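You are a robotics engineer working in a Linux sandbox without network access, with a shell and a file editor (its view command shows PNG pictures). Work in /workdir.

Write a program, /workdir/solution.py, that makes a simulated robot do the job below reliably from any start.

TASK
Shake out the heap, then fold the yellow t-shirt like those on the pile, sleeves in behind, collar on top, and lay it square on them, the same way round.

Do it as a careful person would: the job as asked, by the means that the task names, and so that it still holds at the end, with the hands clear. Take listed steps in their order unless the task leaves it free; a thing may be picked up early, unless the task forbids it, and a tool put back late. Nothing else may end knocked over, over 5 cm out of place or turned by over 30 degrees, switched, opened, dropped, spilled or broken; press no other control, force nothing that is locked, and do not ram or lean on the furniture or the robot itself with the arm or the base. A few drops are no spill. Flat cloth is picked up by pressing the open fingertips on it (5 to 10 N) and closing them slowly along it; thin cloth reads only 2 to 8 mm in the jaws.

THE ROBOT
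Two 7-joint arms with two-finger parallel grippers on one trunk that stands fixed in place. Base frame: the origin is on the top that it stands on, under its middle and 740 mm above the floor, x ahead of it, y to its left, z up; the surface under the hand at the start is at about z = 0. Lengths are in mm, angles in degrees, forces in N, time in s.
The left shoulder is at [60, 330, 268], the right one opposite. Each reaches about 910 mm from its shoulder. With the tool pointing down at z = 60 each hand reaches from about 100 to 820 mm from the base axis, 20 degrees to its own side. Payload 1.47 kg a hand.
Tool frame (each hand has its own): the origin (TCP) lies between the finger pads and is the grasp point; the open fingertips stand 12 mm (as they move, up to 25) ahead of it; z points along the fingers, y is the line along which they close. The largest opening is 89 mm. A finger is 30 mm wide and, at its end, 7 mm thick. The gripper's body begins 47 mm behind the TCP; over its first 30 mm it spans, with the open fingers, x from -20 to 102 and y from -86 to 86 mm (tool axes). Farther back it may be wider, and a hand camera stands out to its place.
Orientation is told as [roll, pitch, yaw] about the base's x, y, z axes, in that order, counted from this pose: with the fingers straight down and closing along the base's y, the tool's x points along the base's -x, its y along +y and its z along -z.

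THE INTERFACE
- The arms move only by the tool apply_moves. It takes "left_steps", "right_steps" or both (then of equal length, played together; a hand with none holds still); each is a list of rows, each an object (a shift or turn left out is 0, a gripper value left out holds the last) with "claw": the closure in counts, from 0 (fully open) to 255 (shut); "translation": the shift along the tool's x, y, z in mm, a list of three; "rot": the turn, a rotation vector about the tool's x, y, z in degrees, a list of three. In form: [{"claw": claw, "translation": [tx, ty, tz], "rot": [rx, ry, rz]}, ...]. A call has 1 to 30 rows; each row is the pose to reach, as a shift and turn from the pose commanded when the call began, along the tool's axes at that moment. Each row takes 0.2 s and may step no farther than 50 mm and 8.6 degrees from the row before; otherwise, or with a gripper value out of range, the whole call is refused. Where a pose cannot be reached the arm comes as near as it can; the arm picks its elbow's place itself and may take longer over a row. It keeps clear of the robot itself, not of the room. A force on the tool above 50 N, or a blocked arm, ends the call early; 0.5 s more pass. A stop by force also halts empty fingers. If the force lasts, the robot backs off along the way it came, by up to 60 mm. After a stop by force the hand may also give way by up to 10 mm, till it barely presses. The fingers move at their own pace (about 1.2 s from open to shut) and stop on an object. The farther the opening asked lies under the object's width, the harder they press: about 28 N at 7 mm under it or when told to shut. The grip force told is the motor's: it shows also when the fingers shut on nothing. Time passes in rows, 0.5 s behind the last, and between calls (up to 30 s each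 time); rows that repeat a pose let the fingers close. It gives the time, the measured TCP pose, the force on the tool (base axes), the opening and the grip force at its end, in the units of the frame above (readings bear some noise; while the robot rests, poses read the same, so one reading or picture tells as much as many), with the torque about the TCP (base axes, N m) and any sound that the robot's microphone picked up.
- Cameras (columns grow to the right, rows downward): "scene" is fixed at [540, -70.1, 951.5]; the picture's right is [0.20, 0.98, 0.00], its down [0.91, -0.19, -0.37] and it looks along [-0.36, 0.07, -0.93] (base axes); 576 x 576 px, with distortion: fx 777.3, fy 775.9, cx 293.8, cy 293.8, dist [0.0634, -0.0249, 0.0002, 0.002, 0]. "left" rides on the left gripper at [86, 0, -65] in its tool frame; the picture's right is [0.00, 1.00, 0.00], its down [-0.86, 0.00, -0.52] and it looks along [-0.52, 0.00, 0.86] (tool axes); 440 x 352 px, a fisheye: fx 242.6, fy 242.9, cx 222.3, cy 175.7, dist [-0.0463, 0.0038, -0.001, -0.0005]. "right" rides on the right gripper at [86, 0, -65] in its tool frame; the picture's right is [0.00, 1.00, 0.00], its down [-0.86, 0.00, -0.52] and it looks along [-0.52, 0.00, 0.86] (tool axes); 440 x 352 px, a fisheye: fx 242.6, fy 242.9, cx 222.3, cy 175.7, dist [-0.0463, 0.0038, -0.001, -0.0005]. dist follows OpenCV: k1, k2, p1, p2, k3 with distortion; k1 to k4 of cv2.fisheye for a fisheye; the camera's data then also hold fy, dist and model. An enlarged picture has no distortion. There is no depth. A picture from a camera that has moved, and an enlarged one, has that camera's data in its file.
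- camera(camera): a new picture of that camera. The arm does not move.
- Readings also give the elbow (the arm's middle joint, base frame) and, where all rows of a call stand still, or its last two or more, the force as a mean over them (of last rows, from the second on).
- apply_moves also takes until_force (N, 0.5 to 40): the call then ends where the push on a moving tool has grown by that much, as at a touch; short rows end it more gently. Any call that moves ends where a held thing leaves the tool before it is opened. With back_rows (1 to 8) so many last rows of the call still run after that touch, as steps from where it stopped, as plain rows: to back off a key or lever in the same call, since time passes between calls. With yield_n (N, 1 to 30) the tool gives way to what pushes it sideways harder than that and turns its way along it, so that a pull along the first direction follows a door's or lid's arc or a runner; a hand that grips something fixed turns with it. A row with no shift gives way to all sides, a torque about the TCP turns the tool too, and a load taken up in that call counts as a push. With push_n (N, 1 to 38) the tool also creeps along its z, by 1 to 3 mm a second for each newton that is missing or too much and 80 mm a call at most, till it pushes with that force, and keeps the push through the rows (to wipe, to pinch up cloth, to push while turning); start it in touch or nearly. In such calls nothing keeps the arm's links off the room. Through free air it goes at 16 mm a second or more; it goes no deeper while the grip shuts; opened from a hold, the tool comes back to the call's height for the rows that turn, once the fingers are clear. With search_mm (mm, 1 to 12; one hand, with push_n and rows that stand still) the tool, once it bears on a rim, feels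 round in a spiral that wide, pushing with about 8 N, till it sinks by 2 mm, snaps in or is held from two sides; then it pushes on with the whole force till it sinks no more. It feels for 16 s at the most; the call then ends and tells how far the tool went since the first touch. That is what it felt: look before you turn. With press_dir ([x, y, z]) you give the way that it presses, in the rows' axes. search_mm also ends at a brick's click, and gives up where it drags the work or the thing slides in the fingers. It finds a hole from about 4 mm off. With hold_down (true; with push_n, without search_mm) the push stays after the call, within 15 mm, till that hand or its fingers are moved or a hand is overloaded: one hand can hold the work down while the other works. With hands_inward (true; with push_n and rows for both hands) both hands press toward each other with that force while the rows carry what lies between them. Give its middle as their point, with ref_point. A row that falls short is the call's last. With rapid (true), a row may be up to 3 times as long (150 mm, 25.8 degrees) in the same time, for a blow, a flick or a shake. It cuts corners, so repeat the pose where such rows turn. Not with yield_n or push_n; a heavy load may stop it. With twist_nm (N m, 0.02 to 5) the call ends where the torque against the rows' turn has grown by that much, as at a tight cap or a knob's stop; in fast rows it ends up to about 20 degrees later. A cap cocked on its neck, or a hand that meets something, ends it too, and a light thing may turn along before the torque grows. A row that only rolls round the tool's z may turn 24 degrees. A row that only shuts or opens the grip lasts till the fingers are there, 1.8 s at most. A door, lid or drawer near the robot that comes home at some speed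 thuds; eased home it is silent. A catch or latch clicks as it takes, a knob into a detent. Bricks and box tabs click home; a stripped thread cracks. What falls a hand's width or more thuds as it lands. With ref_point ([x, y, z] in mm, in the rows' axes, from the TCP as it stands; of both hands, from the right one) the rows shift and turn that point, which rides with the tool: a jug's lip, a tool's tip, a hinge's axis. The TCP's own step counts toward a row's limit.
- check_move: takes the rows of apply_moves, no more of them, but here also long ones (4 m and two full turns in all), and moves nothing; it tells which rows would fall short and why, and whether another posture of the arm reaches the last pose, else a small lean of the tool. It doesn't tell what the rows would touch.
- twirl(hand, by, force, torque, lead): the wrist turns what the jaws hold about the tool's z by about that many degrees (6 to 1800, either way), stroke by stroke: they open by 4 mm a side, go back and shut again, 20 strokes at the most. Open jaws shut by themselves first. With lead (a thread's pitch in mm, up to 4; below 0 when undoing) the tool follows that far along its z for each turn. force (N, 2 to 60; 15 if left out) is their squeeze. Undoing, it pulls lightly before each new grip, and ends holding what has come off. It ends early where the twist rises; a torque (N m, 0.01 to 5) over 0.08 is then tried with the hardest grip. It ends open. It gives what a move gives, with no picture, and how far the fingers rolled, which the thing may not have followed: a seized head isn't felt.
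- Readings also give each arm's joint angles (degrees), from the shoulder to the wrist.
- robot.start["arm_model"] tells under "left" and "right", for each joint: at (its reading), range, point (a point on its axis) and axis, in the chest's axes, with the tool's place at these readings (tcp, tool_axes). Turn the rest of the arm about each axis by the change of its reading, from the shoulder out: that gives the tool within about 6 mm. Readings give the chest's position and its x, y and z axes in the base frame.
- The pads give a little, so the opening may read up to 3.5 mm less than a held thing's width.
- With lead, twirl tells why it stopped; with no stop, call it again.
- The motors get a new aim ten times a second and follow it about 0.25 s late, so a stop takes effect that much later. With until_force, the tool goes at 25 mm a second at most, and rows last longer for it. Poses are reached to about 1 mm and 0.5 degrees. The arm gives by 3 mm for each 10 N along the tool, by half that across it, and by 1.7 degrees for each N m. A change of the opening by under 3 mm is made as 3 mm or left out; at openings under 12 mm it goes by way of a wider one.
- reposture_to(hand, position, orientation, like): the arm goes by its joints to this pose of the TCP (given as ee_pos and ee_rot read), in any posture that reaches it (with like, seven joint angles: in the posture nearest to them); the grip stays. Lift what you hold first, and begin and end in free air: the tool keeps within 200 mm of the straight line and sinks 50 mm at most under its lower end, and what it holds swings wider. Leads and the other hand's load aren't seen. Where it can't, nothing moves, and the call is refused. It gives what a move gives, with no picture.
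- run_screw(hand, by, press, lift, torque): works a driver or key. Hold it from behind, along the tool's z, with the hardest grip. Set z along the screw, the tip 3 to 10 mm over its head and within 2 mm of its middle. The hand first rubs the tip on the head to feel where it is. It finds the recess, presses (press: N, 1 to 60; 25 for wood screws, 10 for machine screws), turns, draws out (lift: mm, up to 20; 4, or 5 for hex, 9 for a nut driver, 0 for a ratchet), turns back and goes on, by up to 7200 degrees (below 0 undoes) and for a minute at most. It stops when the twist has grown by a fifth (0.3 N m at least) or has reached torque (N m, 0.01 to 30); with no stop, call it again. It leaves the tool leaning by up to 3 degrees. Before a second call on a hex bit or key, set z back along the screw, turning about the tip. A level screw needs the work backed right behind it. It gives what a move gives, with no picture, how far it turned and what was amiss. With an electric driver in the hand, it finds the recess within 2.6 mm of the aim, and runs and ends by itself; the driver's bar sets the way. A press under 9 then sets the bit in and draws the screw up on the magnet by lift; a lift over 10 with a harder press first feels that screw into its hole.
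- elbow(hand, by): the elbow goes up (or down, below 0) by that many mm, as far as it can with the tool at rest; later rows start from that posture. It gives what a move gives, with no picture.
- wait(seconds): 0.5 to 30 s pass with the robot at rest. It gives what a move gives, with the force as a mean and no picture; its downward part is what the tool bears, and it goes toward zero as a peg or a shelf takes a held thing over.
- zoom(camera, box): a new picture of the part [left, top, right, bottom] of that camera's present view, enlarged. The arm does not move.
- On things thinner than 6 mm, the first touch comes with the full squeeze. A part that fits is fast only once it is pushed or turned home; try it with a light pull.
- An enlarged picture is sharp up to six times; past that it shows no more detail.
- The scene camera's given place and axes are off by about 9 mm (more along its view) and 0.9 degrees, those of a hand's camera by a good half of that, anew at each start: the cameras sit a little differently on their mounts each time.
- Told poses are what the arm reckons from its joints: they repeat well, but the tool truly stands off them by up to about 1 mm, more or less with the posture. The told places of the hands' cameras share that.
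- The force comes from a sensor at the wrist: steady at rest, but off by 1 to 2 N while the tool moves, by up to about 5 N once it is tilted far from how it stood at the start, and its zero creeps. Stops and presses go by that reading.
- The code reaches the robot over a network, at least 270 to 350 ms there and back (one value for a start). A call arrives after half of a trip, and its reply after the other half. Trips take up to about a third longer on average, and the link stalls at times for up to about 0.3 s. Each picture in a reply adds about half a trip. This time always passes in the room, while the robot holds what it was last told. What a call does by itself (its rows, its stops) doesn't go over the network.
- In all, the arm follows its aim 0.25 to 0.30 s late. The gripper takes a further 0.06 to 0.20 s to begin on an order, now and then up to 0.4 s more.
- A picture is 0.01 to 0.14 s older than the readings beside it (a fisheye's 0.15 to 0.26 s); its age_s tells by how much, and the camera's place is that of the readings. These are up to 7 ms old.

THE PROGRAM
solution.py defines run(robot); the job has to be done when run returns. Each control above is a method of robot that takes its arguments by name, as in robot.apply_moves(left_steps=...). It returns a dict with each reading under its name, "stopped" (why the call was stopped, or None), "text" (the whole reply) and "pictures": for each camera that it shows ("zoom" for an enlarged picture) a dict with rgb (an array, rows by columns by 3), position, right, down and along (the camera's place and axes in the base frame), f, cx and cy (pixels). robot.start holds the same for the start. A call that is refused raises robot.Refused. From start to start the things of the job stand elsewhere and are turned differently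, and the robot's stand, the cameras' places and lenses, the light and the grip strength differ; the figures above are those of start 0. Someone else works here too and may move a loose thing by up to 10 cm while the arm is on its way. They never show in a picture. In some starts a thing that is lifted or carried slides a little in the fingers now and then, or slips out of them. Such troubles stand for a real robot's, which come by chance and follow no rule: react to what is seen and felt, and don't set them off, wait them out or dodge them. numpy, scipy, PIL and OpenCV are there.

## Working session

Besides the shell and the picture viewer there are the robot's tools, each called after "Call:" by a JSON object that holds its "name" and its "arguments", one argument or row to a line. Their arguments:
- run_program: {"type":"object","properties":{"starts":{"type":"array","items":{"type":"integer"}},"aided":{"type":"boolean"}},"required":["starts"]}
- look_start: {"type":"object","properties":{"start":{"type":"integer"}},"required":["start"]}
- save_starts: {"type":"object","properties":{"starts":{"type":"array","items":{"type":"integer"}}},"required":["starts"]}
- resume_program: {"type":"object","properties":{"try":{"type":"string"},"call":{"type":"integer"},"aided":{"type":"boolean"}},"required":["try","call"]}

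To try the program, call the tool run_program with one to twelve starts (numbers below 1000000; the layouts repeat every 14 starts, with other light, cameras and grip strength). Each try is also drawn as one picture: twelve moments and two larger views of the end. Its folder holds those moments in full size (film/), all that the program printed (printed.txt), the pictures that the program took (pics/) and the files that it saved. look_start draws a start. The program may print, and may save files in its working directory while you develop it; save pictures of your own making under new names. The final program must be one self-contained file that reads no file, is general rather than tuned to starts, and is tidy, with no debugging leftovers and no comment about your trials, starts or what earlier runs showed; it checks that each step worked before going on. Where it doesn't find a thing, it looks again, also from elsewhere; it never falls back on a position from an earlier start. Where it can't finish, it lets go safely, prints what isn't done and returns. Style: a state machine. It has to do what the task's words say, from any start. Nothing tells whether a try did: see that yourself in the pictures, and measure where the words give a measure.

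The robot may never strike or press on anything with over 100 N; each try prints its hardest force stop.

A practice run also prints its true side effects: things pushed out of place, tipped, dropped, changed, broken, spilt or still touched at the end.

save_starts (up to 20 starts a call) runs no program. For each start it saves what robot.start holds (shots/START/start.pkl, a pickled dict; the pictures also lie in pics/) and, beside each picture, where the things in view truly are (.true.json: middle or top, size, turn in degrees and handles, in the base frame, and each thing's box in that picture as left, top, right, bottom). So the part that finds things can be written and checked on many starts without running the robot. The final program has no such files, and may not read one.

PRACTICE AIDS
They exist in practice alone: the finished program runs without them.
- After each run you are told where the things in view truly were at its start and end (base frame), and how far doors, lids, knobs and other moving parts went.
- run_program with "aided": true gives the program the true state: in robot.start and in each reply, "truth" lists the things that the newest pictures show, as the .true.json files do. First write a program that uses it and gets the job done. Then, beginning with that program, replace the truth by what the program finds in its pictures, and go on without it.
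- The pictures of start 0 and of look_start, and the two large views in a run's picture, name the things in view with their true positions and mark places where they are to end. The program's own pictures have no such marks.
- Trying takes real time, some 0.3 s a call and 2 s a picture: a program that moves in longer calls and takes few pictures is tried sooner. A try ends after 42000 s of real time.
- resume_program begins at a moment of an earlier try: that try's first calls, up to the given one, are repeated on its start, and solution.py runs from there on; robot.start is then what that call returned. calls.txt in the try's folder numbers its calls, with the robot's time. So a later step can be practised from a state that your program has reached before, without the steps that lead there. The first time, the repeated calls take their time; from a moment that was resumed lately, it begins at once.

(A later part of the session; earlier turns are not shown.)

```bash
cd /workdir && ls && wc -l src/*.py && cat build.sh && cat src/p0_head.py
```

```text
__pycache__
build.sh
dev
pics
runs
shots
solution.py
src
start0
   51 src/p0_head.py
  365 src/p1_motion.py
  359 src/p2_vision.py
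  717 src/p3_task.py
 1492 total
#!/bin/bash
# build.sh final | build.sh dev [extra.py]
cd /workdir
if [ "$1" = final ]; then cat src/p?_*.py > solution.py; else cat src/p?_*.py dev/hook.py $2 > solution.py; fi
"""Shake out the yellow t-shirt, fold it like those on the pile and lay it on them.

Lengths are in mm and angles in degrees. Work is done in the table's frame: the base frame turned
about z so that x points straight at the table's far edge.
"""
import itertools
from collections import Counter
from contextlib import suppress
from dataclasses import dataclass, field, replace

import cv2
import numpy as np
from scipy.spatial.transform import Rotation

HANDS = ("left", "right")
SIDE = {"left": 1, "right": -1}
OTHER = {"left": "right", "right": "left"}


def unit(v):
    return np.asarray(v, float) / (np.linalg.norm(v) + 1e-9)


def bearing(v):
    return float(np.degrees(np.arctan2(v[1], v[0])))


def heading(angle):
    return np.array([np.cos(np.radians(angle)), np.sin(np.radians(angle))])


def leftward(v):
    return np.array([-v[1], v[0]])


def turned(v, angle):
    return heading(bearing(v) + angle) * np.linalg.norm(v)


def nearest(angle, to, period=360):
    """The angle that equals `angle` up to whole periods and lies nearest to `to`."""
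    return to + (angle - to + period / 2) % period - period / 2


def angle_between(a, b):
    return nearest(bearing(b) - bearing(a), 0)


class Setback(Exception):
    """A step did not work; the scene has to be looked at anew."""
```

```bash
cd /workdir && cat src/p1_motion.py
```

```text
# ---------------------------------------------------------------------------------------------
# Arms: a model that foresees postures and clearances, and the moves built on it.
# A pose is [x, y, z, lean x, lean y, yaw]: where the fingertips are and which way they point.

TOOL_DOWN = np.diag([-1.0, 1.0, -1.0])
FINGER = 25.0           # fingertips ahead of the TCP
FINGER_CORNER = 11.0    # half the width of a fingertip
ELBOW_RANGE = (42, 178)
WANTED_GAP = 22.0
WALL = 680.0            # free room behind the table's far edge
MOST_ROWS = 30
HAND_BALLS = np.array([  # x, y, z from the fingertips in tool axes, and radius
    [0, 0, -272, 48], [0, 0, -210, 42], [0, 0, -155, 42], [0, 28, -112, 38], [0, -28, -112, 38],
    [88, 0, -97, 24], [52, 0, -125, 14], [0, 44, -62, 24], [0, -44, -62, 24], [0, 0, -24, 26]], float)
BALL_RADII = np.r_[82, 82, 74, 74, 55, 55, 56, 56, 50, 48, 48, 48, 48, HAND_BALLS[:, 3]]
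STAND, UPPER_ARM, WRIST, HAND = 4, 6, 10, 13    # where these parts end or begin among the balls
MAST_BALLS = np.array([[0, 0, 15, 56], [8, 0, 62, 46]]
                      + [[-5 - 0.07 * h, 0, 100 + h, 30] for h in range(0, 650, 50)], float)
LEAN_GRID = np.array([(a, b) for a in range(-32, 33, 8) for b in range(-32, 33, 8)
                      if np.hypot(a, b) <= 34], float)
MOST_LEAN = 66.0
PILE_TOP = 40.0


def tool_axes(poses):
    poses = np.atleast_2d(poses)
    zero = np.zeros(len(poses))
    lean = Rotation.from_rotvec(np.c_[poses[:, 4], -poses[:, 3], zero], degrees=True)
    yaw = Rotation.from_rotvec(np.c_[zero, zero, poses[:, 5]], degrees=True)
    return (lean * yaw).as_matrix() @ TOOL_DOWN


def tcp_of(pose):
    """The TCP that brings the lowest corner of the fingertips to the pose's height."""
    axes = tool_axes(pose)[0]
    return pose[:3] - FINGER * axes[:, 2] + [0, 0, FINGER_CORNER * abs(axes[2, 0])]


def gaps(centres, radii, other_centres, other_radii):
    """Smallest gap between each set of balls and each of the other sets."""
    a = centres.reshape(-1, 3).astype(np.float32)
    b = other_centres.reshape(-1, 3).astype(np.float32)
    square = (a * a).sum(1)[:, None] + (b * b).sum(1) - 2 * a @ b.T
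    apart = np.sqrt(np.maximum(square, 0)).reshape(len(centres), len(radii), len(other_centres), -1)
    return ((apart - other_radii.astype(np.float32)).min(3) - radii[:, None]).min(1)


def arm_gaps(left_balls, right_balls):
    """The gaps between postures of the two arms, with room for elbows and wrists to stray."""
    padded = np.r_[BALL_RADII[UPPER_ARM:HAND] + 12, BALL_RADII[HAND:]]
    return np.minimum(gaps(left_balls, BALL_RADII, right_balls, BALL_RADII),
                      gaps(left_balls[:, UPPER_ARM:], padded, right_balls[:, UPPER_ARM:], padded))


class Arm:
    """Kinematics of one arm, for many postures at once."""

    def __init__(self, model, chest, frame):
        self.zero = np.array(model["at"], float)
        self.limits = np.array(model["range"], float)
        self.limits[3] = ELBOW_RANGE
        self.points = (np.array(model["point"]) + chest) @ frame.T
        self.axes = np.array([unit(a) for a in model["axis"]]) @ frame.T
        self.tool = frame @ np.array(model["tool_axes"]).T
        self.tip = frame @ (np.array(model["tcp"]) + chest) + FINGER * self.tool[:, 2]
        self.skews = np.array([np.cross(np.eye(3), a) for a in self.axes])
        self.shoulder = self.points[0]

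    def chain(self, joints):
        turn = np.radians(joints - self.zero)[:, :, None, None]
        steps = np.eye(3) + np.sin(turn) * self.skews + (1 - np.cos(turn)) * (self.skews @ self.skews)
        rot = np.broadcast_to(np.eye(3), (len(joints), 3, 3))
        place, last = np.zeros((len(joints), 3)), np.zeros(3)
        points, axes = [], []
        for i in range(7):
            place = place + rot @ (self.points[i] - last)
            last = self.points[i]
            points.append(place)
            axes.append(rot @ self.axes[i])
            rot = rot @ steps[:, i]
        return np.stack(points, 1), np.stack(axes, 1), place + rot @ (self.tip - last), rot @ self.tool

    def follow(self, joints, start, goals, pieces=4):
        """The postures in which straight moves to the goal poses end, and by how far they miss."""
        joints = np.tile(joints, (len(goals), 1))
        for share in [*np.linspace(0, 1, pieces + 1)[1:], 1, 1]:
            poses = start + share * (goals - start)
            points, axes, tip, tool = self.chain(joints)
            twist = np.cross(tool, tool_axes(poses), axis=1).sum(2) / 2
            error = np.c_[(poses[:, :3] - tip) / 300, twist]
            jacobian = np.concatenate([np.cross(axes, tip[:, None] - points) / 300, axes], 2)
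            gram = jacobian.transpose(0, 2, 1) @ jacobian + 2e-3 * np.eye(6)
            joints = joints + np.degrees(jacobian @ np.linalg.solve(gram, error[..., None]))[..., 0]
        return joints, 300 * np.linalg.norm(error, axis=1)

    def upright(self, pose):
        """The posture with the elbow on top that reaches a pose."""
        azimuth = bearing(pose[:2] - self.shoulder[:2])
        joints = np.array([0.0, 0, 0, 110, 0, 70, 0])
        joints[0] = self.axes[0, 2] * (azimuth - bearing(self.chain(joints[None])[2][0] - self.shoulder))
        seed = np.r_[self.chain(joints[None])[2][0], 0, 0, azimuth + 180]
        return self.follow(joints, seed, pose[None], 12)[0][0]

    def easy_lean(self, xy):
        """The hand leans to reach far out, and the other way to work close to its own stand."""
        out = np.asarray(xy) - self.shoulder[:2]
        return unit(out) * np.interp(np.linalg.norm(out), [90, 230, 620, 905], [-45, 0, 0, 58])

    def balls(self, joints):
        points, axes, tip, tool = self.chain(joints)
        shoulder, bend, elbow, wrist = (points[:, i] for i in (0, 2, 3, 4))
        forearm = ((wrist - elbow) * axes[:, 4]).sum(1)[:, None] * axes[:, 4]
        arm = [shoulder * [1, 1, 0.2], shoulder * [1, 1, 0.55],
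               shoulder + 48 * axes[:, 1], shoulder - 48 * axes[:, 1],
               0.62 * shoulder + 0.38 * bend, 0.3 * shoulder + 0.7 * bend,
               elbow + 35 * axes[:, 3], elbow - 35 * axes[:, 3],
               wrist - 0.75 * forearm, wrist - 0.5 * forearm, wrist - 0.25 * forearm,
               wrist + 28 * axes[:, 5], wrist - 28 * axes[:, 5]]
        hand = tip[:, None] + HAND_BALLS[:, :3] @ tool.transpose(0, 2, 1)
        return np.concatenate([np.stack(arm, 1), hand], 1)


@dataclass
class Aim:
    """Where one hand is to go. The lean is only a wish; without one the hand keeps its lean."""
    xy: object
    z: float
    yaw: float
    lean: object = (0, 0)
    level: bool = False     # both fingertips have to stay equally high


@dataclass
class Leg:
    """A straight stretch of motion of one or both hands."""
    aims: dict = field(default_factory=dict)
    jaws: dict = field(default_factory=dict)    # openings
    pace: float = 46                            # mm a row
    rest: int = 0                               # rows to stay at the end


@dataclass
class Plan:
    poses: dict
    joints: dict
    stations: list = field(default_factory=list)    # (leg, the poses along it)
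    cost: float = 0.0
    worst: float = np.inf                           # least clearance, or less if out of reach
    safe: bool = True


class Arms:
    """Plans and plays the moves of both arms."""

    def __init__(self, robot):
        self.robot = robot
        self.reading = robot.start
        self.jaws = {hand: 89.0 for hand in HANDS}
        self.set_room(0.0, None, None)

    def set_room(self, angle, edge, pile):
        """Turn the frame to the table; its far edge and the pile bound the free room."""
        start = self.robot.start
        self.frame = Rotation.from_euler("z", -angle, degrees=True).as_matrix()
        self.arm = {h: Arm(start["arm_model"][h], np.array(start["chest position"]), self.frame)
                    for h in HANDS}
        self.mast = MAST_BALLS[:, :3] @ self.frame.T
        self.edge, self.pile = edge, pile
        self.pose = {h: self.measured(h) for h in HANDS}

    def joints(self, hand):
        return np.array(self.reading[hand + "_joint angles"], float)

    def opening(self, hand):
        return self.reading[hand + "_opening"]

    def measured(self, hand, yaw_near=None):
        rot = Rotation.from_euler("xyz", self.reading[hand + "_ee_rot"], degrees=True).as_matrix()
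        axes = self.frame @ rot @ TOOL_DOWN
        tip = self.frame @ self.reading[hand + "_ee_pos"] + FINGER * axes[:, 2]
        tip[2] -= FINGER_CORNER * abs(axes[2, 0])
        lean = unit(axes[:2, 2]) * np.degrees(np.arctan2(np.hypot(*axes[:2, 2]), -axes[2, 2]))
        spin = TOOL_DOWN @ tool_axes(np.r_[tip, lean, 0])[0].T @ axes @ TOOL_DOWN
        if yaw_near is None:
            yaw_near = self.easy_yaw(hand, tip) + SIDE[hand] * self.joints(hand)[6]
        return np.r_[tip, lean, nearest(bearing(spin[:, 0]), yaw_near)]

    def easy_yaw(self, hand, xy):
        """The yaw at which the wrist is in the middle of its range."""
        return bearing(np.asarray(xy)[:2] - self.arm[hand].shoulder[:2]) + 180

    def yaws(self, hand, xy, closing):
        """The two yaws at which the fingers close along a direction."""
        first = nearest(bearing(closing) - 90, self.easy_yaw(hand, xy), 180)
        return first, nearest(first + 180, self.easy_yaw(hand, xy))

    def room_gap(self, balls):
        """Clearance of each posture from the table, the things on it, the wall and its own stand."""
        moving, radii = balls[:, STAND:], BALL_RADII[STAND:]
        gap = gaps(moving, radii, self.mast[None], MAST_BALLS[:, 3])[:, 0]
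        own = np.linalg.norm(balls[:, WRIST:, None] - balls[:, None, :STAND], axis=3)
        gap = np.minimum(gap, (own - BALL_RADII[WRIST:, None] - BALL_RADII[:STAND]).min((1, 2)))
        own = np.linalg.norm(balls[:, HAND:, None] - balls[:, None, STAND:UPPER_ARM], axis=3)
        gap = np.minimum(gap, (own - BALL_RADII[HAND:, None] - BALL_RADII[STAND:UPPER_ARM]).min((1, 2)) + 8)
        above = moving[..., 2] - radii
        gap = np.minimum(gap, above[:, :-1].min(1) + 8)
        if self.pile is not None:
            beyond = self.pile.centre[1] - moving[..., 1] + radii
            behind = moving[..., 0] - radii - (self.edge - WALL)
            low = np.maximum(150 - beyond, above - 120)
            tall = np.maximum(380 - beyond, above - 500)
            back = np.maximum.reduce([200 - beyond, above - 320, behind - 280])
            pile = 3 * np.maximum(self.pile.outside(moving[..., :2]) - radii - 6, above - PILE_TOP + 14)
            gap = np.minimum(gap, np.minimum.reduce([behind, low, tall, back, pile]).min(1))
        return gap

    def _choices(self, hand, plan, aim):
        """Candidate poses for a hand's next station with their postures, balls, costs and margins."""
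        arm, pose, joints = self.arm[hand], plan.poses[hand], plan.joints[hand]
        if aim is None:
            return pose[None], joints[None], arm.balls(joints[None]), np.zeros(1), np.full(1, np.inf)
        if aim.lean is None:
            leans = wish = pose[None, 3:5]
        elif aim.level:
            wish = aim.lean
            leans = np.arange(-56, 57, 4.0)[:, None] * heading(aim.yaw)
        else:
            wish = aim.lean
            leans = LEAN_GRID + wish
            leans = leans[np.linalg.norm(leans, axis=1) < MOST_LEAN]
        goals = np.array([[*aim.xy, aim.z, *lean, aim.yaw] for lean in leans])
        postures, miss = arm.follow(joints, pose, goals)
        balls = arm.balls(postures)
        slack = np.minimum(postures - arm.limits[:, 0], arm.limits[:, 1] - postures).min(1)
        margin = np.minimum.reduce([self.room_gap(balls), 4 * slack, 30 - 5 * miss])
        cost = (((leans - wish) / 20) ** 2 + ((leans - pose[3:5]) / 30) ** 2).sum(1)
        cost += (((postures - joints) / 80) ** 2).sum(1) + (np.maximum(WANTED_GAP - margin, 0) / 7) ** 2
        return goals, postures, balls, cost, margin

    def clearance(self):
        balls = [self.arm[h].balls(self.joints(h)[None]) for h in HANDS]
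        return min(arm_gaps(*balls)[0, 0], *(self.room_gap(b)[0] for b in balls))

    def plan(self, legs, least=-9):
        """Choose the leans along some legs so that the arms reach and stay clear."""
        plan = Plan(dict(self.pose), {h: self.joints(h) for h in HANDS})
        least = min(least, self.clearance() - 3)
        for leg in legs:
            start = dict(plan.poses)
            shifts = {h: np.r_[a.xy, a.z, a.yaw] - start[h][[0, 1, 2, 5]] for h, a in leg.aims.items()}
            pieces = max([1] + [round(np.linalg.norm(s * [1, 1, 1, 2]) / 100) for s in shifts.values()])
            poses = []
            for share in np.arange(1, pieces + 1) / pieces:
                aims = {}
                for h, a in leg.aims.items():
                    x, y, z, yaw = start[h][[0, 1, 2, 5]] + share * shifts[h]
                    lean = None if a.lean is None else self.arm[h].easy_lean((x, y)) + a.lean
                    aims[h] = Aim((x, y), z, yaw, lean, a.level and share == 1)
                left, right = (self._choices(h, plan, aims.get(h)) for h in HANDS)
                between = arm_gaps(left[2], right[2])
                cost = left[3][:, None] + right[3] + (np.maximum(WANTED_GAP - between, 0) / 7) ** 2
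                i, j = np.unravel_index(cost.argmin(), cost.shape)
                joints = {"left": left[1][i], "right": right[1][j]}
                passing = arm_gaps(*(self.arm[h].balls(np.linspace(plan.joints[h], joints[h], 5)[1:])
                                     for h in HANDS))
                plan.poses, plan.joints = {"left": left[0][i], "right": right[0][j]}, joints
                plan.cost += cost[i, j]
                plan.worst = min(plan.worst, passing.diagonal().min(), left[4][i], right[4][j])
                if plan.worst < least:
                    plan.safe = False
                    return plan
                poses.append(plan.poses)
            plan.stations.append((leg, poses))
        return plan

    def best(self, options, legs_of, least=0):
        """The option whose legs are the easiest for the arms, or None if none is safe."""
        plans = [self.plan(legs_of(option), least) for option in options]
        costs = [(plan.cost, i) for i, plan in enumerate(plans) if plan.safe]
        return options[min(costs)[1]] if costs else None

    def first_clear(self, ways, least):
        """The first of some lists of legs that keeps a clearance, or else the last one."""
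        for legs in ways:
            if self.plan(legs, least).worst >= least:
                break
        return legs

    def move(self, legs, **stops):
        plan = self.plan(legs)
        if not plan.safe:
            raise Setback("a move is out of reach or too tight")
        hands = [h for h in HANDS if any(h in leg.aims or h in leg.jaws for leg in legs)]
        rows, last = [], self.pose
        turn_limit = 22 if stops.get("rapid") else 7.8
        for leg, stations in plan.stations:
            line = [last] + stations
            lengths = [max(max(np.linalg.norm(tcp_of(b[h]) - tcp_of(a[h])) / leg.pace,
                               np.linalg.norm(b[h][3:] - a[h][3:]) / turn_limit, 1e-3) for h in hands)
                       for a, b in zip(line, stations)]
            marks = np.r_[0, np.cumsum(lengths)]
            count = max(1, int(np.ceil(marks[-1] - 0.01)))
            for mark in np.r_[np.linspace(0, marks[-1], count + 1)[1:], [marks[-1]] * leg.rest]:
                poses = {h: np.array([np.interp(mark, marks, values)
                                      for values in zip(*(p[h] for p in line))]) for h in hands}
                rows.append((poses, leg.jaws))
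            last = stations[-1]
        size = int(np.ceil(len(rows) / np.ceil(len(rows) / MOST_ROWS)))
        for first in range(0, len(rows), size):
            if self._play(rows[first:first + size], stops):
                return True
        return False

    def _play(self, rows, stops):
        """Send one call's rows; tells whether it ended at the force asked for."""
        steps = {}
        for hand in rows[0][0]:
            axes, tcp = tool_axes(self.pose[hand])[0], tcp_of(self.pose[hand])
            steps[hand + "_steps"] = []
            for poses, jaws in rows:
                turn = Rotation.from_matrix(axes.T @ tool_axes(poses[hand])[0])
                row = {"translation": (axes.T @ (tcp_of(poses[hand]) - tcp)).tolist(),
                       "rot": turn.as_rotvec(degrees=True).tolist()}
                if hand in jaws:
                    self.jaws[hand] = jaws[hand]
                    row["claw"] = int(round(np.interp(jaws[hand], [0, 8.1, 88.8], [255, 230, 0])))
                steps[hand + "_steps"].append(row)
        self.reading = self.robot.apply_moves(**steps, **stops)
        stopped, short = self.reading["stopped"], False
        for hand, goal in rows[-1][0].items():
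            pose = self.measured(hand, goal[5])
            give = 0.5 * np.linalg.norm(self.reading[hand + "_contact_force"])
            missed = np.linalg.norm((pose - goal) * [1, 1, 0.4, 2, 2, 2]) > 10 + give
            self.pose[hand] = self.measured(hand) if missed else pose if stopped else goal
            short |= missed
        if stopped and "until_force" in stops and "left the tool" not in stopped:
            return True
        if stopped or short:
            raise Setback(stopped or "an arm fell short")
        return False

    def swing_gap(self, hand, posture, other_posture):
        """The least clearance while an arm goes to a posture by its joints."""
        way = self.arm[hand].balls(np.linspace(self.joints(hand), posture, 12))
        other = self.arm[OTHER[hand]].balls(other_posture[None])
        return min(gaps(way, BALL_RADII, other, BALL_RADII)[1:].min(), self.room_gap(way)[1:].min() + 10)

    def settle(self, hand, pose):
        """Bring an empty hand to a pose by its joints, with the elbow on top, unless it stands so."""
        posture = self.arm[hand].upright(pose)
        if np.abs(posture - self.joints(hand)).max() < 12:
            return True
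        if self.swing_gap(hand, posture, self.joints(OTHER[hand])) < 0:
            return False
        rot = Rotation.from_matrix(self.frame.T @ tool_axes(pose)[0] @ TOOL_DOWN)
        try:
            self.reading = self.robot.reposture_to(
                hand=hand, position=(self.frame.T @ tcp_of(pose)).tolist(),
                orientation=rot.as_euler("xyz", degrees=True).tolist(), like=posture.tolist())
        except self.robot.Refused:
            return False
        self.pose[hand] = self.measured(hand)
        return not self.reading["stopped"]
```

```bash
cd /workdir && cat src/p2_vision.py
```

```text
# ---------------------------------------------------------------------------------------------
# Seeing: pictures are redrawn as maps of a level plane, and shapes are measured on these.

MAP_CORNER = np.array([660.0, 560.0])   # x and y of a map's first pixel
MAP_SIZE = (960, 540)
PIXEL = 1.5
YELLOW, RED = (11, 32, 135), (-12, 9, 105)      # ranges of hue, and the least saturation
HEM_PER_WIDTH = 1.69                    # a shirt's width, in widths of a folded one
SHOULDER_PER_WIDTH = 0.66               # and the length of its shoulder, out to the line of its side


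def to_pixels(xy):
    return ((MAP_CORNER - np.asarray(xy)) / PIXEL)[..., ::-1]


def to_plane(pixels):
    return MAP_CORNER - np.asarray(pixels, float)[..., ::-1] * PIXEL


def disc(radius):
    size = 2 * int(radius / PIXEL) + 1
    return cv2.getStructuringElement(cv2.MORPH_ELLIPSE, (size, size))


def plane_to_picture(picture, frame, height):
    """The homography from a map's pixels to those of an enlarged picture."""
    axes = np.array([picture["right"], picture["down"], picture["along"]]) @ frame.T
    lens = np.array([[picture["f"], 0, picture["cx"]], [0, picture["f"], picture["cy"]], [0, 0, 1]])
    corner = np.r_[MAP_CORNER, height] - frame @ picture["position"]
    return lens @ axes @ np.c_[[0, -PIXEL, 0], [-PIXEL, 0, 0], corner]


def remounted(picture, error):
    """A picture's camera data set right by the turn and shift of the camera on its mount."""
    axes = np.array([picture["right"], picture["down"], picture["along"]])
    right, down, along = Rotation.from_rotvec(error[:3], degrees=True).as_matrix() @ axes
    return {**picture, "right": right, "down": down, "along": along,
            "position": picture["position"] + error[3:] @ axes}


class View:
    """An enlarged picture as a map of the plane at some height."""

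    def __init__(self, picture, frame, height):
        self.rgb = cv2.warpPerspective(
            np.ascontiguousarray(picture["rgb"]), plane_to_picture(picture, frame, height), MAP_SIZE,
            flags=cv2.INTER_LINEAR | cv2.WARP_INVERSE_MAP)
        self.hue, self.colour, self.light = cv2.split(
            cv2.cvtColor(cv2.GaussianBlur(self.rgb, (3, 3), 0), cv2.COLOR_RGB2HSV))

    def tinted(self, low, high, colour):
        hue = (self.hue.astype(int) - low) % 180 <= high - low
        return (hue & (self.colour > colour) & (self.light > 22)).astype(np.uint8)

    def shapes(self, mask):
        mask = cv2.morphologyEx(mask, cv2.MORPH_CLOSE, disc(3))
        mask = cv2.morphologyEx(mask, cv2.MORPH_OPEN, disc(3))
        contours = cv2.findContours(mask, cv2.RETR_EXTERNAL, cv2.CHAIN_APPROX_NONE)[0]
        contours = [c for c in contours if cv2.contourArea(c) * PIXEL ** 2 > 6000]
        return sorted((Shape(c) for c in contours), key=lambda s: -s.area)

    def shirt(self):
        return next(iter(self.shapes(self.tinted(*YELLOW))), None)

    def pile(self):
        """The red shape that is most like a folded shirt."""
        for shape in self.shapes(self.tinted(*RED)):
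            if 170 < shape.size.min() and shape.size.max() < 300 and shape.fill > 0.8:
                return shape
        return None

    def print_area(self, shape):
        """How much of the red print on the shirt's front shows within a shape."""
        return float((self.tinted(*RED) & cv2.erode(shape.mask, disc(9))).sum()) * PIXEL ** 2

    def pile_beside(self, shape):
        """How far the pile shows beside a shape that lies on it."""
        both = self.shapes(self.tinted(*RED) | cv2.dilate(shape.mask, disc(3)))
        return shape.outside(min(both, key=lambda s: s.outside(shape.centre)).points).max()

    def collar_way(self, shape):
        """The way from a folded shirt's middle to the side with the collar's seams, and how clearly."""
        light = np.log(self.light + 8.0)
        seams = np.maximum(cv2.GaussianBlur(light, (0, 0), 4) - cv2.GaussianBlur(light, (0, 0), 1.2), 0)
        inner = np.argwhere(cv2.erode(shape.mask, disc(16)))
        offsets, values = to_plane(inner[:, ::-1]) - shape.centre, seams[tuple(inner.T)]
        ways = [heading(shape.angle + turn) for turn in (0, 90, 180, 270)]
        scores = [np.mean(values[(offsets @ w > 35) & (np.abs(offsets @ leftward(w)) < 45)] ** 2) for w in ways]
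        order = np.argsort(scores)
        return ways[order[-1]], scores[order[-1]] / scores[order[-2]]


def far_edge(views):
    """Bearing and distance of the line at which the blue top ends over the green floor."""
    points, normals = [], []
    for view in views:
        blue = cv2.GaussianBlur(view.tinted(88, 125, 35).astype(np.float32), (0, 0), 2.5)
        green = cv2.GaussianBlur(view.tinted(36, 87, 35).astype(np.float32), (0, 0), 2.5)
        at = np.nonzero((np.abs(blue - green) < 0.25) & (blue + green > 0.7))
        points.append(to_plane(np.c_[at[1], at[0]]))
        normals.append(np.stack([slope[at] for slope in np.gradient(blue - green)], 1))
    points, normals = np.vstack(points), np.vstack(normals)
    normals /= np.linalg.norm(normals, axis=1, keepdims=True) + 1e-9
    best = np.zeros(len(points), bool)
    for angle in np.arange(-65, 65.5, 1.0):
        distance = points @ heading(angle)
        facing = (normals @ heading(angle) > 0.9) & (distance > 250)
        if facing.any():
            counts = np.convolve(np.bincount((distance[facing] / 4).astype(int)), np.ones(3), "same")
            on_line = facing & (np.abs(distance - 4 * counts.argmax() - 2) < 6)
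            best = on_line if on_line.sum() > best.sum() else best
    if best.sum() < 150:
        return None
    dx, dy, x, y = cv2.fitLine(points[best].astype(np.float32), cv2.DIST_HUBER, 0, 0.01, 0.01).ravel()
    angle = nearest(bearing((dx, dy)) - 90, 0, 180)
    return angle, float(np.array([x, y]) @ heading(angle))


def mount_errors(shots, frame, edge):
    """How each hand's camera sits on its mount: the errors with which all maps of the table agree."""
    spread = np.array([0.6, 0.6, 0.6, 4.0, 4.0, 4.0])
    ahead = to_plane(np.c_[np.zeros(MAP_SIZE[1]), np.arange(MAP_SIZE[1])])[:, :1]
    errors = {hand: np.zeros(6) for hand in HANDS}

    def marks(picture, blur):
        """Where the top is blue and where it bears light lines, and where it is bare enough to tell."""
        view = View(picture, frame, 0)
        blue, green = view.tinted(86, 115, 45), view.tinted(36, 85, 30)
        blue &= view.light > 0.6 * np.median(view.light[blue > 0])
        bare = cv2.erode(cv2.morphologyEx(blue | green, cv2.MORPH_CLOSE, disc(3)), disc(6))
        bare = (bare * (ahead > 75) * (ahead < edge + 40)).astype(np.float32)
        light = np.log(view.light + np.float32(8))
        lines = np.clip(8 * (light - cv2.medianBlur(light, 5)), 0, 1) * (ahead < edge - 12)
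        layers = np.dstack([blue * bare, lines * bare, bare]).astype(np.float32)
        layers = cv2.GaussianBlur(layers, (0, 0), blur / PIXEL)
        return layers[..., :2] / (layers[..., 2:] + 1e-4), layers[..., 2] > 0.7

    for blur in (14, 14, 8, 8, 4, 4, 2.5, 2.5, 2.5):
        step = max(2, int(blur / PIXEL / 1.5))
        rows, columns = np.mgrid[0:MAP_SIZE[1]:step, 0:MAP_SIZE[0]:step]
        pixels = np.stack([columns, rows], -1).astype(float)
        maps = []
        for hand, raw in shots:
            picture = remounted(raw, errors[hand])
            values, seen = marks(picture, blur)
            down, across = (slope[::step, ::step] for slope in np.gradient(values, axis=(0, 1)))
            back = np.linalg.inv(plane_to_picture(picture, frame, 0))
            change = np.zeros(rows.shape + (2, 12), np.float32)
            for k, nudge in enumerate(np.diag(spread)):
                moved = back @ plane_to_picture(remounted(raw, errors[hand] + nudge), frame, 0)
                flow = cv2.perspectiveTransform(pixels, moved) - pixels
                change[..., 6 * HANDS.index(hand) + k] = across * flow[..., :1] + down * flow[..., 1:]
            maps.append((values[::step, ::step], seen[::step, ::step], change))
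        slopes, misfits = [], []
        for (values, seen, change), (values2, seen2, change2) in itertools.combinations(maps, 2):
            both = seen & seen2
            slopes.append((change[both] - change2[both]).reshape(-1, 12))
            misfits.append((values[both] - values2[both]).ravel())
        slopes, misfits = np.vstack(slopes), np.concatenate(misfits)
        weighted = slopes.T * (4 / (1 + (misfits / 0.25) ** 2))
        now = np.concatenate([errors[hand] / spread for hand in HANDS])
        now -= np.linalg.solve(weighted @ slopes + np.eye(12), weighted @ misfits + now)
        errors = {"left": now[:6] * spread, "right": now[6:] * spread}
    return errors


@dataclass
class Tip:
    index: int      # of its point in the outline
    xy: object
    way: object     # where it points
    cover: float    # the cloth's share of a disc round it


@dataclass
class Edge:
    left: Tip       # as seen from inside the shape
    right: Tip
    out: object
    span: float
    dent: float
    bulge: float


@dataclass
class Neck:
    xy: object
    up: object
    misfit: float

    def side_line(self, side, half_shirt):
        out = side * leftward(self.up)
        return Line(out, self.xy @ out + half_shirt)


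class Shape:
    """The outline of a piece of cloth."""

    def __init__(self, contour):
        self.mask = cv2.drawContours(np.zeros(MAP_SIZE[::-1], np.uint8), [contour], -1, 1, -1)
        self.pixels = contour[:, 0]
        self.points = to_plane(self.pixels)
        self.area = cv2.contourArea(contour) * PIXEL ** 2
        centre, size, self.angle = cv2.minAreaRect(self.points.astype(np.float32))
        self.centre, self.size = np.array(centre), np.array(size)
        self.fill = self.area / self.size.prod()

    def outside(self, xy):
        """How far points lie outside the rectangle round the shape."""
        axes = np.array([heading(self.angle), heading(self.angle + 90)])
        return (np.abs((xy - self.centre) @ axes.T) - self.size / 2).max(-1)

    def tips(self, radius=50):
        """The corners and points that stand out, the sharpest first."""
        kernel = disc(radius).astype(np.float32)
        cover = cv2.filter2D(self.mask.astype(np.float32), -1, kernel / kernel.sum())
        cover = cover[self.pixels[:, 1], self.pixels[:, 0]]
        cloth = to_plane(np.argwhere(self.mask)[:, ::-1])
        tips = []
        for i in np.argsort(cover):
            if cover[i] > 0.42:
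                break
            if all(np.linalg.norm(self.points[i] - tip.xy) > radius for tip in tips):
                near = cloth[np.linalg.norm(cloth - self.points[i], axis=1) < radius]
                tips.append(Tip(i, self.points[i], unit(self.points[i] - near.mean(0)), cover[i]))
        return tips

    def end(self, way):
        """The tip that lies farthest one way."""
        index = np.argmax(self.points @ way)
        xy = self.points[index]
        near = self.points[np.linalg.norm(self.points - xy, axis=1) < 50]
        return Tip(index, xy, unit(xy - near.mean(0)), 0.0)

    def reach(self, way, across):
        """How far the outline goes one way, at some offsets to the left of that way."""
        depth, offset = self.points @ way, self.points @ leftward(way)
        return np.array([depth[np.abs(offset - a) < 2].max(initial=-1e4) for a in np.atleast_1d(across)])

    def side(self, way, start, end):
        """The straight line fitted to the outline's side that faces one way, between two points."""
        across = np.linspace(start @ leftward(way), end @ leftward(way), 24)
        depth = self.reach(way, across)
        slope, level = np.polyfit(across, depth, 1)
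        normal = unit(way - slope * leftward(way))
        return Line(normal, level * (normal @ way), np.abs(depth - slope * across - level).max())

    def neck(self, up, across, half, search=60):
        """The collar's middle near some offset: the outline dips there and is mirrored about it."""
        steps = np.arange(0, half, 3.0)
        for _ in range(2):
            offsets = across + np.arange(-search - half, search + half, 1.5)
            depth = self.reach(up, offsets)
            fits = []
            for centre in across + np.arange(-search, search, 1.5):
                left, right = (np.interp(centre + side * steps, offsets, depth) for side in (1, -1))
                slope = (left - right) @ steps / (2 * steps @ steps)
                mean = (left + right) / 2
                dip = mean[(steps > 40) & (steps < 70)].max() - mean[0]
                misfit = np.abs(left - right - 2 * slope * steps).mean() - 0.2 * np.std(mean)
                if min(left.min(), right.min()) > -1e3 and 4 < dip < 35:
                    fits.append((misfit, centre, slope, left[0]))
            if not fits:
                return None
            misfit, centre, slope, level = min(fits)
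            xy = up * level + leftward(up) * centre
            up = unit(up - slope * leftward(up))
            across, search = xy @ leftward(up), 20
        return Neck(xy, up, misfit) if misfit < 1.5 else None

    def far_neck(self):
        """The neck of a shirt whose shoulders lie open on the side away from the robot."""
        ups = [heading(angle) for angle in (-20, 0, 20)]
        necks = [self.neck(up, self.centre @ leftward(up), 115, 150) for up in ups]
        return min((n for n in necks if n and n.up[0] > 0.7), key=lambda n: n.misfit, default=None)

    def edges(self):
        """Each two tips, with the way that the outline between them faces and how far it strays."""
        tips = sorted(self.tips(), key=lambda tip: tip.index)
        for a, b in itertools.permutations(tips, 2):
            part = np.roll(self.points, -a.index, 0)[:(b.index - a.index) % len(self.points) + 1]
            out = -leftward(unit(b.xy - a.xy))
            stray = (part - a.xy) @ out
            yield Edge(b, a, out, np.linalg.norm(b.xy - a.xy), -stray.min(), stray.max())

    def hem(self, width):
        """The straight edge of about this length that has a square corner at each end."""
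        def square(tip, way):
            return 0.19 < tip.cover < 0.34 and tip.way @ unit(way) > 0.9

        found = [e for e in self.edges() if abs(e.span / width - 1) < 0.12 and max(e.dent, e.bulge) < 22
                 and square(e.left, e.out + leftward(e.out)) and square(e.right, e.out - leftward(e.out))]
        return min(found, key=lambda e: max(e.dent, e.bulge) + 100 * abs(e.span / width - 1), default=None)

    def free_edges(self):
        """The edges away from the robot whose ends may be two neighbouring corners, the likeliest first."""
        found = [e for e in self.edges() if 195 < e.span < 500 and e.out[0] > -0.4 and e.dent < 45 and e.bulge < 90]
        return sorted(found, key=lambda e: e.left.cover + e.right.cover - 0.15 * e.out[0]
                      + (4 * e.dent + e.bulge - e.span) / 1000)


@dataclass
class Line:
    normal: object
    level: float
    rough: float = 0.0      # the outline's largest distance from it

    def shifted(self, by):
        return Line(self.normal, self.level + by)

    def beyond(self, xy):
        return np.asarray(xy) @ self.normal - self.level

    def meet(self, other):
        return np.linalg.solve([self.normal, other.normal], [self.level, other.level])


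class Packet:
    """A shirt that is folded in half, with its collar about some way."""

    def __init__(self, shape, way):
        self.way = heading(nearest(shape.angle, bearing(way), 90))
        depth, left = shape.points @ self.way, leftward(self.way)
        self.fold = shape.side(-self.way, shape.centre - 70 * left, shape.centre + 70 * left)
        start, middle, end = (self.way * at for at in (depth.min() + 20, depth.min() + 140, depth.max() - 65))
        self.sides = [shape.side(out, start, middle) for out in (left, -left)]      # left and right of that way
        self.rough = max(self.fold.rough, *(shape.side(out, start, end).rough for out in (left, -left)))
        self.length, self.width = np.ptp(depth), np.ptp(shape.points @ left)


class Crosswise:
    """A shirt that lies along the table's edge with its hem to the right."""

    def __init__(self, shape, folded_width, sides_folded=False):
        self.out = np.array([1.0, 0])
        for _ in range(2):
            self.axis = leftward(self.out)
            first, self.top = (shape.points @ self.axis).min(), (shape.points @ self.axis).max()
            start, shoulder, armpit = (self.axis * at for at in (first + 45, self.top - 60, self.top - 245))
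            self.near = shape.side(-self.out, start, shoulder)
            self.far = shape.side(self.out, start, shoulder if sides_folded else armpit)
            self.out = unit(self.far.normal - self.near.normal * sides_folded)
        self.axis = leftward(self.out)
        first, self.top = (shape.points @ self.axis).min(), (shape.points @ self.axis).max()
        corner = self.far.meet(Line(self.axis, first))
        self.hem = shape.side(-self.axis, corner - 25 * self.out, corner - 175 * self.out)
        self.length = self.top - self.hem.meet(self.far.shifted(-100)) @ self.axis
        self.widths = [-self.near.beyond(self.far.meet(Line(self.axis, at))) for at in (first + 30, self.top - 50)]
        self.beyond = self.far.beyond(shape.points).max()      # the sleeve, or what sticks out
        self.hem_skew = abs(angle_between(self.hem.normal, -self.axis))
        self.taper = abs(angle_between(self.far.normal, -self.near.normal))
        neck = shape.neck(self.axis, self.near.level - folded_width / 2, 75, 45)
        self.collar = -float(self.near.beyond(neck.xy)) if neck else np.inf     # from the near side
        far_half = self.far.beyond(shape.points) > -HEM_PER_WIDTH * folded_width / 2
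        off_peak = shape.points - shape.points[np.argmax(np.where(far_half, shape.points @ self.axis, -np.inf))]
        on_shoulder = np.abs(np.linalg.norm(off_peak, axis=1) - SHOULDER_PER_WIDTH * folded_width) < 2
        shoulder = shape.points[np.argmax(np.where(on_shoulder, off_peak @ self.out, -np.inf))]
        self.sleeve_seam = Line(self.far.normal, shoulder @ self.far.normal)    # the far side's line up there
```

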